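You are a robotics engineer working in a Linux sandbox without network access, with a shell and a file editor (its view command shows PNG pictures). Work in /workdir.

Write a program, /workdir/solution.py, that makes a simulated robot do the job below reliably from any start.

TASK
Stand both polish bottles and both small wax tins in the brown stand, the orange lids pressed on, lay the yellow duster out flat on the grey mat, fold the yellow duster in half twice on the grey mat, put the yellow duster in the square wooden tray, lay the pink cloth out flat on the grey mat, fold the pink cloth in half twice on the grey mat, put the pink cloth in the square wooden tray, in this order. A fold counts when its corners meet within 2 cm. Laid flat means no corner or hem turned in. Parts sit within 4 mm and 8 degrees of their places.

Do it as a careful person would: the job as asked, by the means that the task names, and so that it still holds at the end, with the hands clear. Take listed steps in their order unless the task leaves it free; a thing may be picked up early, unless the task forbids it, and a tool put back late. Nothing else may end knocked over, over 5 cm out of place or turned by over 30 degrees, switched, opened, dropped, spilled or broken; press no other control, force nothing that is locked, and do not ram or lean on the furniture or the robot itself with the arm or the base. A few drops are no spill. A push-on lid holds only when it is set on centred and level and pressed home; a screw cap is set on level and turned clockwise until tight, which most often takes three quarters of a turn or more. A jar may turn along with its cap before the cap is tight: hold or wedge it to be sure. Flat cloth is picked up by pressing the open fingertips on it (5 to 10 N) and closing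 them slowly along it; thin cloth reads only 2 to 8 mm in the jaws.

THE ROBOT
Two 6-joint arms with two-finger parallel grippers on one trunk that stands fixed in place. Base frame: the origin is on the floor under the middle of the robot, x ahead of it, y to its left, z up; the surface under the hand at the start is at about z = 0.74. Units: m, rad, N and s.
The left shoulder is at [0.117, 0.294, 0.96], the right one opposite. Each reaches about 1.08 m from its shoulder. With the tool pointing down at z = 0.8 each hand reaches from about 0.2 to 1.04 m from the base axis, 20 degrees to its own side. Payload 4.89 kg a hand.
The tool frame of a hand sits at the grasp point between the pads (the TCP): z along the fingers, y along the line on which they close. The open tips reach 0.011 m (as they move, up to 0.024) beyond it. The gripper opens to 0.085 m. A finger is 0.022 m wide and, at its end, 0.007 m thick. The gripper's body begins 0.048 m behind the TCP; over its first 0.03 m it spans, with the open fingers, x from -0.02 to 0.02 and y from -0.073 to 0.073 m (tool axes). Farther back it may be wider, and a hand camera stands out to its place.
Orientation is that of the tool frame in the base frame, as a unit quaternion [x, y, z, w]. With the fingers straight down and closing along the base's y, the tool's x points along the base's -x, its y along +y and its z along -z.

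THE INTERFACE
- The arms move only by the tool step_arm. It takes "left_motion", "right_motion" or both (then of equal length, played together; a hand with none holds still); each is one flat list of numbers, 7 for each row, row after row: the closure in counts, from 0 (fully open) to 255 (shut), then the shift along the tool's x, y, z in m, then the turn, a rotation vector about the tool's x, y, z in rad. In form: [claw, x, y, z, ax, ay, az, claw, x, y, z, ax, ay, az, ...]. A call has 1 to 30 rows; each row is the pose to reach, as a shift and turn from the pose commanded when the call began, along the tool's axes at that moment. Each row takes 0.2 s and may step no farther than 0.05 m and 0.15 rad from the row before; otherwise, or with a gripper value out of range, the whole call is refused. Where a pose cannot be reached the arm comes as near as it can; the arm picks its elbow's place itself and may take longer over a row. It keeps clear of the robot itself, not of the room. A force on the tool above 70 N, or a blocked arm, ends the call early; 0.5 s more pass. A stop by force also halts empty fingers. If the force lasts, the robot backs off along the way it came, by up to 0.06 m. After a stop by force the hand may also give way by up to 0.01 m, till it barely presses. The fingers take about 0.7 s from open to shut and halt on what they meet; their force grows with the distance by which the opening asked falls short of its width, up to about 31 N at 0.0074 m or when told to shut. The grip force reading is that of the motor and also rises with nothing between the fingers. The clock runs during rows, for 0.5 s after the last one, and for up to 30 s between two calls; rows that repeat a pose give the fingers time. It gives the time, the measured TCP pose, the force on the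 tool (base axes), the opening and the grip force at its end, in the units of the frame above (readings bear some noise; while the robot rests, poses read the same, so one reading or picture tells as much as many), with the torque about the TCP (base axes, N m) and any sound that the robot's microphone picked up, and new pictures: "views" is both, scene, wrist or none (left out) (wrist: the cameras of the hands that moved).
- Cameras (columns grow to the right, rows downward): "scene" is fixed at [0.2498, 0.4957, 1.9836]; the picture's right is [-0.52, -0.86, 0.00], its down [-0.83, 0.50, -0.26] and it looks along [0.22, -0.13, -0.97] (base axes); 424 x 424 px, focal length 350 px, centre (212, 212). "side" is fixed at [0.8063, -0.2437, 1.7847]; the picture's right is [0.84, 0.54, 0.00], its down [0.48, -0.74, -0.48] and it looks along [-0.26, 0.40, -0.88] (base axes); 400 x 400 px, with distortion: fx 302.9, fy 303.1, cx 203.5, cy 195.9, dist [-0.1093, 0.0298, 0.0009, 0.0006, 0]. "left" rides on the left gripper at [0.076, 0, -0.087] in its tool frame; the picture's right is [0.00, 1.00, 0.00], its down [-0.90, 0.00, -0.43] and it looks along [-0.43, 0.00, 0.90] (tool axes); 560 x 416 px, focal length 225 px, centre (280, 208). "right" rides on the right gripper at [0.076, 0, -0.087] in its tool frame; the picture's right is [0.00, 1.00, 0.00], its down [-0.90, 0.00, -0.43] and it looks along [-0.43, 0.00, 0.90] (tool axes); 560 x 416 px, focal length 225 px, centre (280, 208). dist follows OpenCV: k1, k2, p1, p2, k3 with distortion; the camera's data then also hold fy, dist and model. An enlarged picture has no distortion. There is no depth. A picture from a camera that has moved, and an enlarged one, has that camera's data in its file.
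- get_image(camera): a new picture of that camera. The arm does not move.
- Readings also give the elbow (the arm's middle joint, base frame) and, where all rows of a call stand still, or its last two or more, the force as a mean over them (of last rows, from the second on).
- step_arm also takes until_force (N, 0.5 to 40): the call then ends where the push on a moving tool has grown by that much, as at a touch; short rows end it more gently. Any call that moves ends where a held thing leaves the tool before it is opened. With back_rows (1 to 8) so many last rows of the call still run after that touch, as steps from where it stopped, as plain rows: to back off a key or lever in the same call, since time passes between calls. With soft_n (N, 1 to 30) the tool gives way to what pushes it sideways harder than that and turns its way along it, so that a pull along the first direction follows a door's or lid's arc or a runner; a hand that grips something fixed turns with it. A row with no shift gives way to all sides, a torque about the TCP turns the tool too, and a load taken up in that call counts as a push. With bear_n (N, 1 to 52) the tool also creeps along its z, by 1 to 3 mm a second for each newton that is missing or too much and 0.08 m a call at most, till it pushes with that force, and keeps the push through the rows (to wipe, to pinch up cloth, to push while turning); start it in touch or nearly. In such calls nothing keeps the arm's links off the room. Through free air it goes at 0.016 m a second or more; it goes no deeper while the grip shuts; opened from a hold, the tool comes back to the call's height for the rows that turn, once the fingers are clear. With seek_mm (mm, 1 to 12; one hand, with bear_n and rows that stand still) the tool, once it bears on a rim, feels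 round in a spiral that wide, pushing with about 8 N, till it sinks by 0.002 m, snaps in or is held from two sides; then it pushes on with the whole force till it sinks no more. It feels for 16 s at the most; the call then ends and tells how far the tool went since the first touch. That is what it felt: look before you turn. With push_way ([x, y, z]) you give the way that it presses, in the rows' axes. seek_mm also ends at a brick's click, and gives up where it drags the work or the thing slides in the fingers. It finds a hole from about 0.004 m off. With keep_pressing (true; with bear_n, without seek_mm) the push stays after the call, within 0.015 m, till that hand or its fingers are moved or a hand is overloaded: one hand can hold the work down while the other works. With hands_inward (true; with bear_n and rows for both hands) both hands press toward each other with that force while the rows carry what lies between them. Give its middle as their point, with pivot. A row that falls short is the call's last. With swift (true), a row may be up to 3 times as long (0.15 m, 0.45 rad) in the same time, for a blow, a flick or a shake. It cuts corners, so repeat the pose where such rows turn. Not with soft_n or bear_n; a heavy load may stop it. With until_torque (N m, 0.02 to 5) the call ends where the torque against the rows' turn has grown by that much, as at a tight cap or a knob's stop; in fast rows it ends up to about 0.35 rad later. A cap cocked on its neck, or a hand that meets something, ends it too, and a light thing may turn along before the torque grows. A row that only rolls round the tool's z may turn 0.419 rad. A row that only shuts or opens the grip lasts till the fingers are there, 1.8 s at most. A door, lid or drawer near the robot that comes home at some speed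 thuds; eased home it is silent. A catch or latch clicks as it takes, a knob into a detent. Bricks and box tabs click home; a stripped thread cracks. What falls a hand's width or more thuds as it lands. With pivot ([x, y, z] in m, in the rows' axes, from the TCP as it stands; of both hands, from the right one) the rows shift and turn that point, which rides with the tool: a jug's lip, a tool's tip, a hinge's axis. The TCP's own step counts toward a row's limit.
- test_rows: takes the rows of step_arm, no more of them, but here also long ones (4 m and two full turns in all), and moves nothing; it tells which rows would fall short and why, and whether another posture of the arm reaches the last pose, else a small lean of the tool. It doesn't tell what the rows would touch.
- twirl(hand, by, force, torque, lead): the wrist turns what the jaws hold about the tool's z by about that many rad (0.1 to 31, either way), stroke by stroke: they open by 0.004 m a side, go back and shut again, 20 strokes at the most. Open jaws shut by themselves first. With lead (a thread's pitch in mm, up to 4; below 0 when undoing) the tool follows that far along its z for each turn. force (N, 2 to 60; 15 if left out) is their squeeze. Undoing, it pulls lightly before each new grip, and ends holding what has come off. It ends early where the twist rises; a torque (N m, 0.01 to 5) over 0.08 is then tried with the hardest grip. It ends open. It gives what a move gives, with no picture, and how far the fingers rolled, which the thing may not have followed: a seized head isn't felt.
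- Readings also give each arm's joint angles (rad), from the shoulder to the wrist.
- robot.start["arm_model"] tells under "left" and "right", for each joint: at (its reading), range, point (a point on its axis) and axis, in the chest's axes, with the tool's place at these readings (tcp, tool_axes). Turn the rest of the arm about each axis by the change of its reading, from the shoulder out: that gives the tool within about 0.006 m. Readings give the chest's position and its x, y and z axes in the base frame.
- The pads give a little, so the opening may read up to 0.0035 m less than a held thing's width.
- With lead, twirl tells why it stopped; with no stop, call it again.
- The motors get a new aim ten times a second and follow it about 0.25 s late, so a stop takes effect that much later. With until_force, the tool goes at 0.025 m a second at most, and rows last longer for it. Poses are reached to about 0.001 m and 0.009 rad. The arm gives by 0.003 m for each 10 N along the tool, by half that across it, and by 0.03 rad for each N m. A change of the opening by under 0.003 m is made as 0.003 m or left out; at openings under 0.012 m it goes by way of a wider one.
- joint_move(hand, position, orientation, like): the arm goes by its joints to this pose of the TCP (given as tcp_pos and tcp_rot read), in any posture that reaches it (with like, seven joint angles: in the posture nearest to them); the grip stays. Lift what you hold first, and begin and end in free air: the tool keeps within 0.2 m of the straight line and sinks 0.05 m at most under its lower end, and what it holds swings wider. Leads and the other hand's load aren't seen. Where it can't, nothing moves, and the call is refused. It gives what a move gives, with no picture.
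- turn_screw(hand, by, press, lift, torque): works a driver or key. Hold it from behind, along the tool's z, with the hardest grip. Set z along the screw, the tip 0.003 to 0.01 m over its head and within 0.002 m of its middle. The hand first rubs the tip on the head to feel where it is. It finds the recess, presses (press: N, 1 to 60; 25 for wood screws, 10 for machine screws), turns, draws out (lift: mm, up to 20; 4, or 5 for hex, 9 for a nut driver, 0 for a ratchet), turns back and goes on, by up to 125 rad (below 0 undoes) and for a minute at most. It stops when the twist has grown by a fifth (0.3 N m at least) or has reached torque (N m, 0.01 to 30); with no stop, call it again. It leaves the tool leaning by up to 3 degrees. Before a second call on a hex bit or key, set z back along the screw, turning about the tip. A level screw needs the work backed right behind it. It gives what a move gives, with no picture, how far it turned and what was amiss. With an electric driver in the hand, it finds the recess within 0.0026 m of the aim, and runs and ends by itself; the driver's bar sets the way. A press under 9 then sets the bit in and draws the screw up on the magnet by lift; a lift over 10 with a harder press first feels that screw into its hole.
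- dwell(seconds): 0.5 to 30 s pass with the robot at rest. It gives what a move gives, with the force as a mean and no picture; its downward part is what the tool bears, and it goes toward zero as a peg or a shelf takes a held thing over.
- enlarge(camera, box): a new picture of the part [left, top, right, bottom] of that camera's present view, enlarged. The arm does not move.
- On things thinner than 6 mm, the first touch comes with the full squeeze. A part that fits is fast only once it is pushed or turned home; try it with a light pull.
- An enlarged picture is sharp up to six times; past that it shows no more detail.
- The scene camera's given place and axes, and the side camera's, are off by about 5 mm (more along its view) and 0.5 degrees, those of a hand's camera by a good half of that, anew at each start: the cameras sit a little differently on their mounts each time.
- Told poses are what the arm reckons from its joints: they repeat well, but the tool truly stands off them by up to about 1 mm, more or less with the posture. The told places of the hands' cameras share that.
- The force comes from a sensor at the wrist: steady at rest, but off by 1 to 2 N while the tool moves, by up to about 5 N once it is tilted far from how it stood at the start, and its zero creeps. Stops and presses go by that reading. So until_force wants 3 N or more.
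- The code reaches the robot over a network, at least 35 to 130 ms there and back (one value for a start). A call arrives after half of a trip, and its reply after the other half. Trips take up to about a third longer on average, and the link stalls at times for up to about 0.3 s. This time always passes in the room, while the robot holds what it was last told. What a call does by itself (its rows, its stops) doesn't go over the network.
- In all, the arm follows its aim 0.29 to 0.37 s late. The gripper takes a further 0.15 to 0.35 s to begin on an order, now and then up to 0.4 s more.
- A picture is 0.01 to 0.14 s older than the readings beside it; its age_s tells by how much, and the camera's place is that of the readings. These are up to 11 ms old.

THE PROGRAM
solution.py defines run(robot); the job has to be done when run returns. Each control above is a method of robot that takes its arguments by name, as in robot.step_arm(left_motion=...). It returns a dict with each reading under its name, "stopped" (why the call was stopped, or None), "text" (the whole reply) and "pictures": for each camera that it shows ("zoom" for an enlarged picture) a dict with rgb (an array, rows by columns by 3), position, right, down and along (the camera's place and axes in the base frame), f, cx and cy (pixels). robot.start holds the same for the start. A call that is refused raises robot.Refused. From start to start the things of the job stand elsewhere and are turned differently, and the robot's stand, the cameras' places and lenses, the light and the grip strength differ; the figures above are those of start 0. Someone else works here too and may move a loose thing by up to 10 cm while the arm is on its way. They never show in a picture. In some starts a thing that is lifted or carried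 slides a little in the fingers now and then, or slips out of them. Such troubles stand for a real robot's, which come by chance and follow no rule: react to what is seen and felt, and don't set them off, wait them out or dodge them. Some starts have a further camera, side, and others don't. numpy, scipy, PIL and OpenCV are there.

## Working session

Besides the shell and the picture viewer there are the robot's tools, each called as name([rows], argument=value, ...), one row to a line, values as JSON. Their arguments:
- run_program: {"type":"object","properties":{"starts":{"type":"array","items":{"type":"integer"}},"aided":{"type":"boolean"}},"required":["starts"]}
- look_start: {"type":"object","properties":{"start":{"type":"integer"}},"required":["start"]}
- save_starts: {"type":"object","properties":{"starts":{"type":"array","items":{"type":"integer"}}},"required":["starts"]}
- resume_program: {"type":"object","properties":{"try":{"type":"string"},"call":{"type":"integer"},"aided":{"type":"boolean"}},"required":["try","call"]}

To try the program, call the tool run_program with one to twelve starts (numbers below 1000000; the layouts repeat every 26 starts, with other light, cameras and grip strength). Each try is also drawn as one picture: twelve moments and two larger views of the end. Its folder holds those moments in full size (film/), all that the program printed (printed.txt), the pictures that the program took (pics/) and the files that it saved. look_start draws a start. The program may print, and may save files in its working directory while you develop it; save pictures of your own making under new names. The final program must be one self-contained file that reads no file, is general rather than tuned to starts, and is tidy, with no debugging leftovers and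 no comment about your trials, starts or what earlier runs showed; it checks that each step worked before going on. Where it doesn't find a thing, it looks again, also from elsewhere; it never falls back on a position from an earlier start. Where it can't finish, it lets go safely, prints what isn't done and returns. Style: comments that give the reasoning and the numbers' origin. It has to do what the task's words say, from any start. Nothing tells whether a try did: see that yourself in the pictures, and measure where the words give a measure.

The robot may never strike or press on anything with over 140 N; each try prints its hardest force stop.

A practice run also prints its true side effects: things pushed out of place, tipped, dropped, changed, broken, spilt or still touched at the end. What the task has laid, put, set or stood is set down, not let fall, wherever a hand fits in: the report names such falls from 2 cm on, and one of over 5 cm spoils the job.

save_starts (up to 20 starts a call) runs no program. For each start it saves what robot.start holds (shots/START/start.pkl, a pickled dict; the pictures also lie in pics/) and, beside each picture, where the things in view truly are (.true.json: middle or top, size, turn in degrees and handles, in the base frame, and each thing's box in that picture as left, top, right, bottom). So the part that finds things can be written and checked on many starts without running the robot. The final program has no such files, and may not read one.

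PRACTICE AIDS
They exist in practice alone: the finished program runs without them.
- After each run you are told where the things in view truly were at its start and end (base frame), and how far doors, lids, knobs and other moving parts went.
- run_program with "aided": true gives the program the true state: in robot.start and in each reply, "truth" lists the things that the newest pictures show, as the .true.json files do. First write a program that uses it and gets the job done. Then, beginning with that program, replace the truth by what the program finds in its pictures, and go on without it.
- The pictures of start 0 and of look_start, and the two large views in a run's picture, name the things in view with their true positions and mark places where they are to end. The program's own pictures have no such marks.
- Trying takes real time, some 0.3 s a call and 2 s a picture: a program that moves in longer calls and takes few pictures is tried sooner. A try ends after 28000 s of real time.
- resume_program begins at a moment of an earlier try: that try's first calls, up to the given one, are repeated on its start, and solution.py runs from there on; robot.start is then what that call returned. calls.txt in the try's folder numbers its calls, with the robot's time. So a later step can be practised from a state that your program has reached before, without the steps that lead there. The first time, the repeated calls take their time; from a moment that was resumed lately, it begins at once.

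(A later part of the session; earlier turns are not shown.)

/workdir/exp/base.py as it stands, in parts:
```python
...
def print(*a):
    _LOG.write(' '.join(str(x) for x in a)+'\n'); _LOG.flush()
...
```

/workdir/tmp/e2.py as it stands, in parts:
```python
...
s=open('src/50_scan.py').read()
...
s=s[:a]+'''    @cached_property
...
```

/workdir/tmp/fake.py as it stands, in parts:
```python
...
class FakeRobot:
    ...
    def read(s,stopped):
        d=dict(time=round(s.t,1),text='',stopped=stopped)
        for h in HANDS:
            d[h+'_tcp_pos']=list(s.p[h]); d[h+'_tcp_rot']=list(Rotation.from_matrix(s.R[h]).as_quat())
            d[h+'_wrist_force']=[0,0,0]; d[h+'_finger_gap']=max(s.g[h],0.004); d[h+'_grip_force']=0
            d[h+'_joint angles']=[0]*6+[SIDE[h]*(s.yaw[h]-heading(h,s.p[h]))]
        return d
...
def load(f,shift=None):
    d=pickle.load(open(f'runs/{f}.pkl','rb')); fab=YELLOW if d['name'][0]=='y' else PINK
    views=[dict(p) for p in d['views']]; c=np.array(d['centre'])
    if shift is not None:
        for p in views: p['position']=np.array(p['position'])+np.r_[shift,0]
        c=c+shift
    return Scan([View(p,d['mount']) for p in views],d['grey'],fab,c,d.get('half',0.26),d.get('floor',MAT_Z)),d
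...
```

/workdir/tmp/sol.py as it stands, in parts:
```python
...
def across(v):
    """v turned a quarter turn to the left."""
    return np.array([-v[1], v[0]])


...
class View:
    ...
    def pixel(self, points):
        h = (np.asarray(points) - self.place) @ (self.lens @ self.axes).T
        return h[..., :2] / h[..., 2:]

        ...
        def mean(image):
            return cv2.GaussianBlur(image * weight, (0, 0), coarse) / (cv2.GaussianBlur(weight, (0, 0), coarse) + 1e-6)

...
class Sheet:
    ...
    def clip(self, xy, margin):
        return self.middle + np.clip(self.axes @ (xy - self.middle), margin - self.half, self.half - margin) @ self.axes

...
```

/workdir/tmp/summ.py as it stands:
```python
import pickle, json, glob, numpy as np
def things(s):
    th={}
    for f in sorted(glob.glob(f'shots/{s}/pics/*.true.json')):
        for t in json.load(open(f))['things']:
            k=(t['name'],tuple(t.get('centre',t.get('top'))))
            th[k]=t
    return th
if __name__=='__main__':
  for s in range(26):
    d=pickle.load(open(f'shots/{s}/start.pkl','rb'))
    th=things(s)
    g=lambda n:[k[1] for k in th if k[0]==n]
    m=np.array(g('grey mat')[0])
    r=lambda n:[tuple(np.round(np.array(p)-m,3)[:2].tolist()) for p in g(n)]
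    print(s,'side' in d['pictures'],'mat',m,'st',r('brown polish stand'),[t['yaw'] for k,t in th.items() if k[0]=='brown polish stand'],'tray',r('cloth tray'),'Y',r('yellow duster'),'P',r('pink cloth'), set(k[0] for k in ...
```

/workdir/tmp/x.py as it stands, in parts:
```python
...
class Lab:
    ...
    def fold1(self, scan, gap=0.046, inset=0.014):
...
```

```bash
cd /workdir; cat tmp/t42.py tmp/t43.py tmp/g3.py tmp/fake.py; cat src/20_camera.py | sed -n 1,130p
```

```text
"""collect packets with canonical layer order"""
from fake import *
import ast
rot=lambda v,a: turned(np.asarray(v,float),a)
out=[]
for run in sys.argv[2:]:
  for n,d in enumerate(sorted(glob.glob('runs/%s_*'%run))):
    if n%2!=int(sys.argv[1]): continue
    L=open(d+'/log.txt').read().replace('array','').split('\n'); act=None; upper=None; order=None; rec={}; state=0
    for l in L:
        if re.match('FOLD|STOW|SHIFT|ALIGN',l): act=l.split()[0]; line=l; gaps=None
        elif l.startswith('TROUBLE'):
            if act in('FOLD1','FOLD2'): act=None
            elif act: act+='x'
        elif re.match('[A-Z]{3}',l): act=None
        elif l.startswith('  lifted') and act: gaps=[round(x[0]*1000,1) for x in ast.literal_eval(l[l.index('['):])]
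        elif l.startswith('scan') and '[[' in l:
            c=np.array(ast.literal_eval(l[l.index('[['):])); w=l.split(); f='%s/scan_%s%02d'%(d[5:],w[1],int(w[2]))
            if act:
                sc,p=load(f); u=np.array(p['open_side'],float)
                if act[:4]=='FOLD':
                    turn=float(re.search(r'(\S+) \[\(\[',line)[1]); tip=float(re.search(r'tip (\S+)',line)[1])
                    lead=(prev[:,:2]-prev[:,:2].mean(0))@rot(-u,-turn)>0
                if act=='FOLD1':
                    upper=~lead; order=None; flat=(load(pf)[0],prev); first=f
                if act=='FOLD2':
                    order=[np.flatnonzero((upper==a)&(lead==b))[0] for a,b in ((1,1),(0,1),(0,0),(1,0))]
                out.append(dict(f=f,act=act,scan=sc,c=c,u=u,upper=upper,order=order,gaps=gaps,tip=tip,flat=flat if act=='FOLD1' else None,first=first,turn=turn,floor=p['floor']))
            prev=c; act=None; pf=f
for o in out:
    for s in [o['scan']]+([o['flat'][0]] if o['flat'] else []): s.tips
pickle.dump(out,open('tmp/fold%s.pkl'%sys.argv[1],'wb'))
from fake import *
D=sorted(pickle.load(open('tmp/fold0.pkl','rb'))+pickle.load(open('tmp/fold1.pkl','rb')),key=lambda o:o['f'])
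P=[o for o in D if o['act']=='FOLD2'][-16:]
tiles=[]
for o in P:
    sc=o['scan']; c=o['c'][o['order']]; m=c[:,:2].mean(0); u=o['u']; v=across(u)*np.sign((m-sc.middle)@across(u))
    n=200; s=(np.arange(n)-n*0.72)*0.0005
    pts=m+s[None,:,None]*u+s[:,None,None]*v
    z=sc.grid.read(cv2.GaussianBlur(np.maximum(sc.height,0).astype('f4'),(0,0),2),pts)+sc.floor
    ims=[]
    for view in sc.views:
        px=view.pixel(np.dstack([pts,z])).astype('f4'); ims.append(cv2.remap(view.rgb,px,None,cv2.INTER_CUBIC).astype('f4'))
    g=np.mean(ims,axis=0); lum=np.log(g.sum(2)+10); lum=np.clip((lum-np.median(lum[:120,:120]))*600+170,0,255).astype('u1')
    a=cv2.cvtColor(lum,cv2.COLOR_GRAY2BGR)
    h=sc.grid.read(sc.height,pts); b=cv2.applyColorMap(np.clip((h+0.002)/0.028*255,0,255).astype('u1'),cv2.COLORMAP_TURBO)
    for i,p in enumerate(c):
        x=tuple(int(t) for t in ((p[:2]-m)@np.array([u,v]).T/0.0005+n*0.72))
        for im in (a,b): cv2.circle(im,x,2,[(255,0,0),(0,200,0),(0,200,255),(0,0,255)][i],-1)
        cv2.putText(b,str(i+1),(x[0]+3,x[1]+3),0,0.4,(255,255,255),1)
    cv2.putText(a,o['f'][9:12]+o['f'][-3:],(2,12),0,0.45,(255,0,0),1)
    tiles.append(np.hstack([a,b]))
print(sc.views[0].rgb.shape, sc.views[0].lens[0,0]/(sc.views[0].place[2]-sc.floor))
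cv2.imwrite('tmp/m.png',np.vstack([np.hstack(tiles[i:i+4]) for i in range(0,16,4)]))
"""layers in canonical order"""
import sys,glob,re,ast,pickle,numpy as np
rot=lambda v,a: np.array([np.cos(a)*v[0]-np.sin(a)*v[1],np.sin(a)*v[0]+np.cos(a)*v[1]])
R=[]
for run in sys.argv[1:]:
  for d in sorted(glob.glob('runs/%s_*'%run)):
    L=open(d+'/log.txt').read().replace('array','').split('\n'); act=None; upper=None; order=None
    for l in L:
        if re.match('FOLD|STOW|SHIFT|ALIGN',l):
            act=l.split()[0]; line=l; gaps=None
        elif l.startswith('TROUBLE'):
            if act in('FOLD1','FOLD2'): act=None
            elif act: act+='x'
        elif re.match('[A-Z]{3}',l): act=None
        elif l.startswith('  lifted') and act: gaps=[round(x[0]*1000,1) for x in ast.literal_eval(l[l.index('['):])]
        elif l.startswith('scan') and '[[' in l:
            c=np.array(ast.literal_eval(l[l.index('[['):])); w=l.split()
            if act and act!='SHIFT':
                p=pickle.load(open('%s/scan_%s%02d.pkl'%(d,w[1],int(w[2])),'rb')); u=np.array(p['open_side'],float); v=np.array([-u[1],u[0]])
                if act[:4]=='FOLD':
                    turn=float(re.search(r'(\S+) \[\(\[',line)[1]); tip=float(re.search(r'tip (\S+)',line)[1])
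                    lead=(prev[:,:2]-prev[:,:2].mean(0))@rot(-u,-turn)>0
                if act=='FOLD1':
                    upper=~lead
                    if upper.sum()!=2: upper=None
                    else:
                        ups=np.flatnonzero(upper); s=''
                        for a in sorted(ups,key=lambda a:c[a,:2]@v):
                            b=min(np.flatnonzero(lead),key=lambda b:np.linalg.norm(c[a]-c[b]))
                            s+=' (%3d,%3d z%2d/%2d)'%(*((c[a,:2]-c[b,:2])@np.array([u,v]).T*1000).round(),c[a,2]*1000-742,c[b,2]*1000-742)
                        print(d[-3:],w[1]+w[2].ljust(2),'F1 tip',tip,'top-bottom',s,'pull',(-u).round(1),'turn',turn)
                elif upper is not None:
                    if act=='FOLD2':
                        order=[np.flatnonzero((upper==a)&(lead==b))[0] for a,b in ((1,1),(0,1),(0,0),(1,0))]
                        ax=rot(-u,-turn); before=((prev[order[0],:2]-prev[order[1],:2])@ax*1000,-(prev[order[3],:2]-prev[order[2],:2])@ax*1000)
                        sv=np.sign((c[:,:2].mean(0)-np.array(p['centre']))@v)
                    sv=np.sign((c[:,:2].mean(0)-np.array(p['centre']))@v)
                    q=(c[order,:2]-c[:,:2].mean(0))@np.array([u,v*sv]).T*1000
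                    xy=np.linalg.norm(q[:,None]-q,axis=2).max()
                    print(d[-3:],w[1]+w[2].ljust(2),'   ',act.ljust(6),'u',' '.join('%3d'%x for x in q[:,0].round()),' v',' '.join('%3d'%x for x in q[:,1].round()),' z',' '.join('%2d'%x for x in (c[order,2]*1000-p['floor']*1000).round()),' xy %2d'%xy,gaps,
                          'tip %.2f d12 %3d d43 %3d d32 %3d pull %s'%(tip,q[0,0]-q[1,0]-before[0],q[3,0]-q[2,0]-before[1],q[2,0]-q[1,0],(-u).round(1)) if act=='FOLD2' else '')
            prev=c; act=None
import sys,pickle,time,glob; sys.path.insert(0,'tmp')
from sol import *
import sol
from summ import things
class FakeRobot:
    class Refused(Exception): pass
    def __init__(s):
        s.p={LEFT:np.array([0.45,0.5,1.05]),RIGHT:np.array([0.5,-0.3,1.05])}
        s.R={h:DOWN.copy() for h in HANDS}; s.yaw={h:0.0 for h in HANDS}; s.g={h:JAW for h in HANDS}; s.t=0; s.calls=0; s.trace=[]
        s.start=s.read(None)
    def read(s,stopped):
        d=dict(time=round(s.t,1),text='',stopped=stopped)
        for h in HANDS:
            d[h+'_tcp_pos']=list(s.p[h]); d[h+'_tcp_rot']=list(Rotation.from_matrix(s.R[h]).as_quat())
            d[h+'_wrist_force']=[0,0,0]; d[h+'_finger_gap']=max(s.g[h],0.004); d[h+'_grip_force']=0
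            d[h+'_joint angles']=[0]*6+[SIDE[h]*(s.yaw[h]-heading(h,s.p[h]))]
        return d
    def step_arm(s,left_motion=None,right_motion=None,until_force=None,bear_n=None,**o):
        m={h:np.reshape(x,(-1,7)) for h,x in ((LEFT,left_motion),(RIGHT,right_motion)) if x is not None}
        n={len(x) for x in m.values()}; assert len(n)==1 and max(n)<=30
        p0={h:s.p[h].copy() for h in m}; R0={h:s.R[h].copy() for h in m}
        s.calls+=1; s.t+=0.6
        for i in range(max(n)):
            s.t+=0.2
            for h,rows in m.items():
                p=p0[h]+R0[h]@rows[i,1:4]; R=R0[h]@Rotation.from_rotvec(rows[i,4:]).as_matrix()
                if dist(p,s.p[h])>0.05 or Rotation.from_matrix(R@s.R[h].T).magnitude()>0.15: raise s.Refused('step too long %s %s'%(dist(p,s.p[h]),Rotation.from_matrix(R@s.R[h].T).magnitude()))
                s.yaw[h]+=wrap(bearing(-R[:2,0])-s.yaw[h]); s.p[h]=p; s.R[h]=R; s.g[h]=JAW*(1-rows[i,0]/255)
                s.trace.append((h,p.copy(),s.yaw[h],s.g[h]))
            if until_force and any((s.p[h]+s.R[h][:,2]*tip_reach(s.g[h]))[2]<MAT_Z+0.002 for h in m): return s.read('the force has changed by as much as was asked')
        return s.read(None)
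def load(f,shift=None):
    d=pickle.load(open(f'runs/{f}.pkl','rb')); fab=YELLOW if d['name'][0]=='y' else PINK
    views=[dict(p) for p in d['views']]; c=np.array(d['centre'])
    if shift is not None:
        for p in views: p['position']=np.array(p['position'])+np.r_[shift,0]
        c=c+shift
    return Scan([View(p,d['mount']) for p in views],d['grey'],fab,c,d.get('half',0.26),d.get('floor',MAT_Z)),d
def matof(s): return np.array([k[1] for k in things(s) if k[0]=='grey mat'][0][:2])
def rig_for(mat):
    rig=Rig(FakeRobot()); rig.mat=mat; rig.corner=mat+WALLS
    st=mat+[-0.015,-0.411]
    rig.keep_clear_of('stand', st, way(np.pi / 2), STAND_HALF, SEAT[LID] + LID.height)
    rig.keep_clear_of('bottles', st + [0, -0.07], way(np.pi / 2), (0.045, 0.012), SEAT[BOTTLE] + BOTTLE.height - 0.006)
    rig.keep_clear_of('tray', mat+[0.18,-0.415], way(np.pi/2), TRAY_HALF, TRAY_RIM)
    rig.robot.p={h:rig.park(h)[:3] for h in HANDS}; rig.robot.R={h:frames(rig.park(h))[0] for h in HANDS}; rig.robot.yaw={h:rig.park(h)[3] for h in HANDS}
    rig.state=rig.robot.read(None)
    return rig
sol.note=lambda *a: print(*a) if not str(a[0]).startswith(('  bear','  shut','  lifted','  laid','  ironed','  stretch','  !!','  plans')) else None
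Cloth.show=lambda *a: None
def synth(centre,a,b,yaw=0.0,curls=(0,0,0,0)):
    from types import SimpleNamespace as NS
    sc=Scan.__new__(Scan); sc.grid=g=Grid(centre,0.26,0.001); sc.fabric=YELLOW
    d=g.points()-centre
    sc.mask,contour=largest_patch((np.abs(d@way(yaw))<a/2)&(np.abs(d@across(way(yaw)))<b/2))
    sc.height=np.where(sc.mask,0.0015,0).astype(np.float32); sc.trust=np.ones(sc.mask.shape); sc.area=a*b; sc.middle=np.array(centre)
    sc.trace(contour); sc.corners=sc.find_corners()
    sc.__dict__['tips']=[NS(xy=h.ends[0],curl=c,short=0.001,turned_in=False,height=c) for h,c in zip(sc.hems,curls)]
    return sc


# ---------------------------------------------------------------------------------------------
# Pictures
# ---------------------------------------------------------------------------------------------
CAMERA_AT = np.array([0.076, 0, -0.087])                                # in the tool's axes
CAMERA_AXES = np.array([[0, 1, 0], [-0.903, 0, -0.43], [-0.43, 0, 0.903]])  # right, down, along
CLEAR_SIGHT = np.array([-0.14, 0, 0.99])    # meets the bench midway in the view above the fingers


class View:
    """A picture with its camera. mount corrects a hand camera: turn and shift in its own axes."""

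    def __init__(self, picture, mount=None):
        self.picture = picture
        self.rgb = picture['rgb']
        self.on_hand = mount is not None
        self.axes = np.array([picture['right'], picture['down'], picture['along']], float)
        self.place = np.array(picture['position'], float)
        if self.on_hand:
            self.place = self.place + mount[3:] @ self.axes
            self.axes = Rotation.from_rotvec(mount[:3]).as_matrix() @ self.axes
        # The told centre counts from the picture's edge, array indices from a pixel's middle.
        self.lens = np.array([[picture['f'], 0, picture['cx'] - 0.5],
                              [0, picture.get('fy', picture['f']), picture['cy'] - 0.5], [0, 0, 1]])

    def pixel(self, points):
        h = (np.asarray(points) - self.place) @ (self.lens @ self.axes).T
        return h[..., :2] / h[..., 2:]

    def ray(self, pixels):
        pixels = np.asarray(pixels, float)
        h = np.concatenate([pixels, np.ones(pixels.shape[:-1] + (1,))], axis=-1)
        return h @ np.linalg.inv(self.lens @ self.axes).T

    def ground(self, pixels, z):
        """Where the pixels' rays meet the level z (x and y only)."""
        d = self.ray(pixels)
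        return self.place[:2] + d[..., :2] * (z - self.place[2]) / d[..., 2:]

    def free(self):
        """1 where the hand's own open fingers cannot be in the picture."""
        v, u = np.indices(self.rgb.shape[:2])
        x = np.abs(u - self.lens[0, 2]) / self.lens[0, 0]
        y = (v - self.lens[1, 2]) / self.lens[1, 1]
        free = (y < 0.13) | ((x < 0.26) & (y < 0.62)) | ((x > 0.64) & (y < 0.40))
        return (free | (not self.on_hand)).astype(np.float32)

    def chroma(self, grey=(100, 100, 100)):
        """log(R/G), log(B/G) and log(G), each against the given grey: free of cast and exposure."""
        log = np.log((cv2.GaussianBlur(self.rgb.astype(np.float32), (0, 0), 0.7) + 2)
                     / (np.asarray(grey, np.float32) + 2))
        return log[..., 0] - log[..., 1], log[..., 2] - log[..., 1], log[..., 1]

    def grain(self, part=None, fine=0.7, coarse=6.0):
        """Texture between two sizes in pixels, at even contrast; only within part, if given."""
        g = cv2.GaussianBlur(np.log(self.rgb.astype(np.float32).sum(axis=2) + 10), (0, 0), fine)
        weight = np.ones_like(g) if part is None else cv2.erode(np.float32(part), np.ones((5, 5), np.uint8))

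        def mean(image):
            return cv2.GaussianBlur(image * weight, (0, 0), coarse) / (cv2.GaussianBlur(weight, (0, 0), coarse) + 1e-6)

        g -= mean(g)
        return weight * g / np.sqrt(mean(g * g) + 1e-5)


class Grid:
    """A map of part of the bench: columns run along x, rows along y."""

    def __init__(self, centre, half, cell):
        self.cell = cell
        self.origin = np.asarray(centre)[:2] - half
        self.size = tuple(int(n) for n in np.ceil(2 * np.broadcast_to(half, 2) / cell))

    def xy(self, cells):
        return self.origin + self.cell * np.asarray(cells, float)

    def cells(self, xy):
        return (np.asarray(xy) - self.origin) / self.cell

    def points(self):
        return self.xy(np.dstack(np.meshgrid(np.arange(self.size[0]), np.arange(self.size[1]))))

    def draw(self, view, image, z):
        """The view's image as it would lie on the level z, or on a map of heights."""
        if np.ndim(z):
            pixels = view.pixel(np.dstack([self.points(), z])).astype(np.float32)
            return cv2.remap(image, pixels, None, cv2.INTER_LINEAR)
        plane = np.column_stack([[self.cell, 0, 0], [0, self.cell, 0], [*self.origin, z] - view.place])
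        return cv2.warpPerspective(image, view.lens @ view.axes @ plane, self.size,
                                   flags=cv2.INTER_LINEAR | cv2.WARP_INVERSE_MAP)

    def read(self, image, xy):
        cells = np.clip(np.round(self.cells(xy)).astype(int), 0, np.array(self.size) - 1)
        return image[cells[..., 1], cells[..., 0]]


def peak_shift(before, top, after):
    """Where a parabola through three samples peaks, in steps from the middle one."""
    return np.clip(0.5 * (before - after) / np.minimum(before - 2 * top + after, -1e-9), -1, 1)


def find_box(grid, patch, half, band):
    """The middle and the long axis (within 30 degrees of y) of the rectangle that has the patch
    in a band inside its edge and none in a band outside; None if even the best fits poorly."""
    n = int((np.hypot(*half) + 1.5 * band) / grid.cell)
    cells = grid.cell * np.dstack(np.meshgrid(*[np.arange(-n, n + 1)] * 2))
    best = (0, None, None)
    for angle in np.pi / 2 + np.radians(np.arange(-30, 31, 1.5)):
        out = (np.abs(cells @ np.array([way(angle), across(way(angle))]).T) - half).max(axis=2)
        inside, ring = (out < 0) & (out > -band), (out > 0) & (out < band)
        _, score, _, cell = cv2.minMaxLoc(cv2.filter2D(patch, -1, inside / inside.sum() - ring / ring.sum()))
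        best = max(best, (score, grid.xy(cell), way(angle)), key=lambda b: b[0])
    note('box', best)  # dev
    return best[1:] if best[0] > 0.4 else None


def find_mat(views):
    """The mat's middle: where a band inside its rim is grey and a band outside is bench green."""
    grid = Grid((0.7, 0.15), np.array([0.7, 0.9]), 0.004)
    inner, band = np.round(MAT_HALF / grid.cell).astype(int), 6
    weight, green = 0, 0
    for view in views:
        red, blue, _ = view.chroma()
        index = np.where(np.abs(red - blue) < 0.3, -(red + blue) / 2, 0)
        seen = grid.draw(view, view.free(), MAT_Z)
        green += seen * grid.draw(view, np.clip(index, 0, 0.15).astype(np.float32), MAT_Z)
        weight += seen
    green = green / np.maximum(weight, 1)
```

```bash
cd /workdir; export PYTHONPATH=$PYTHONPATH:tmp; cat > tmp/t44.py <<'E'
from fake import *
D=sorted(pickle.load(open('tmp/fold0.pkl','rb'))+pickle.load(open('tmp/fold1.pkl','rb')),key=lambda o:o['f'])
from collections import Counter
print(Counter((o['act'],o['scan'].fabric.name,o['f'][:3]) for o in D))
P=[o for o in D if o['act']==sys.argv[1] and o['scan'].fabric.name[0]==sys.argv[2]][int(sys.argv[3]):][:12]
tiles=[]
for o in P:
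    sc=o['scan']; c=o['c'][o['order']]; m=c[:,:2].mean(0); u=o['u']; v=across(u)*np.sign((m-sc.middle)@across(u))
    n=400; s=(np.arange(n)-n*0.5)*0.0005; m=sc.middle
    pts=m+s[None,:,None]*u+s[:,None,None]*v
    z=sc.grid.read(cv2.GaussianBlur(np.maximum(sc.height,0).astype('f4'),(0,0),2),pts)+sc.floor
    ims=[]
    for view in sc.views:
        px=view.pixel(np.dstack([pts,z])).astype('f4'); ims.append(cv2.remap(view.rgb,px,None,cv2.INTER_CUBIC).astype('f4'))
    g=np.mean(ims,axis=0); a=np.clip(g[:,:,::-1]*220/np.percentile(g,98),0,255).astype('u1').copy()
    for i,p in enumerate(c):
        x=tuple(int(t) for t in ((p[:2]-m)@np.array([u,v]).T/0.0005+n*0.5))
        cv2.circle(a,x,2,[(255,0,0),(0,200,0),(255,255,255),(0,0,255)][i],-1)
    cv2.putText(a,o['f'][9:12]+o['f'][-3:],(2,12),0,0.45,(255,0,0),1)
    tiles.append(a)
tiles+=[tiles[0]*0]*(12-len(tiles))
cv2.imwrite('tmp/m.png',np.vstack([np.hstack(tiles[i:i+4]) for i in range(0,12,4)]))
E
time python3 tmp/t44.py FOLD2 p 0; cp tmp/m.png tmp/m2.png;  python3 tmp/t44.py FOLD2 y 12
```

```text
Counter({('SHIFT', 'yellow duster', '077'): 25, ('FOLD1', 'yellow duster', '077'): 17, ('FOLD1', 'yellow duster', '072'): 15, ('SHIFT', 'yellow duster', '072'): 14, ('FOLD2', 'yellow duster', '077'): 14, ('ALIGN', 'yellow duster', '077'): 14, ('FOLD2', 'yellow duster', '072'): 12, ('STOW', 'yellow duster', '072'): 6, ('STOWx', 'yellow duster', '072'): 4, ('ALIGNx', 'yellow duster', '077'): 4, ('SHIFT', 'pink cloth', '077'): 2, ('ALIGNx', 'pink cloth', '077'): 2, ('FOLD1', 'pink cloth', '072'): 1, ('FOLD2', 'pink cloth', '072'): 1, ('FOLD1', 'pink cloth', '077'): 1, ('FOLD2', 'pink cloth', '077'): 1, ('ALIGN', 'pink cloth', '077'): 1, ('STOW', 'yellow duster', '077'): 1})
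Counter({('SHIFT', 'yellow duster', '077'): 25, ('FOLD1', 'yellow duster', '077'): 17, ('FOLD1', 'yellow duster', '072'): 15, ('SHIFT', 'yellow duster', '072'): 14, ('FOLD2', 'yellow duster', '077'): 14, ('ALIGN', 'yellow duster', '077'): 14, ('FOLD2', 'yellow duster', '072'): 12, ('STOW', 'yellow duster', '072'): 6, ('STOWx', 'yellow duster', '072'): 4, ('ALIGNx', 'yellow duster', '077'): 4, ('SHIFT', 'pink cloth', '077'): 2, ('ALIGNx', 'pink cloth', '077'): 2, ('FOLD1', 'pink cloth', '072'): 1, ('FOLD2', 'pink cloth', '072'): 1, ('FOLD1', 'pink cloth', '077'): 1, ('FOLD2', 'pink cloth', '077'): 1, ('ALIGN', 'pink cloth', '077'): 1, ('STOW', 'yellow duster', '077'): 1})
real	0m1.924s
user	0m1.037s
sys	0m0.660s
```

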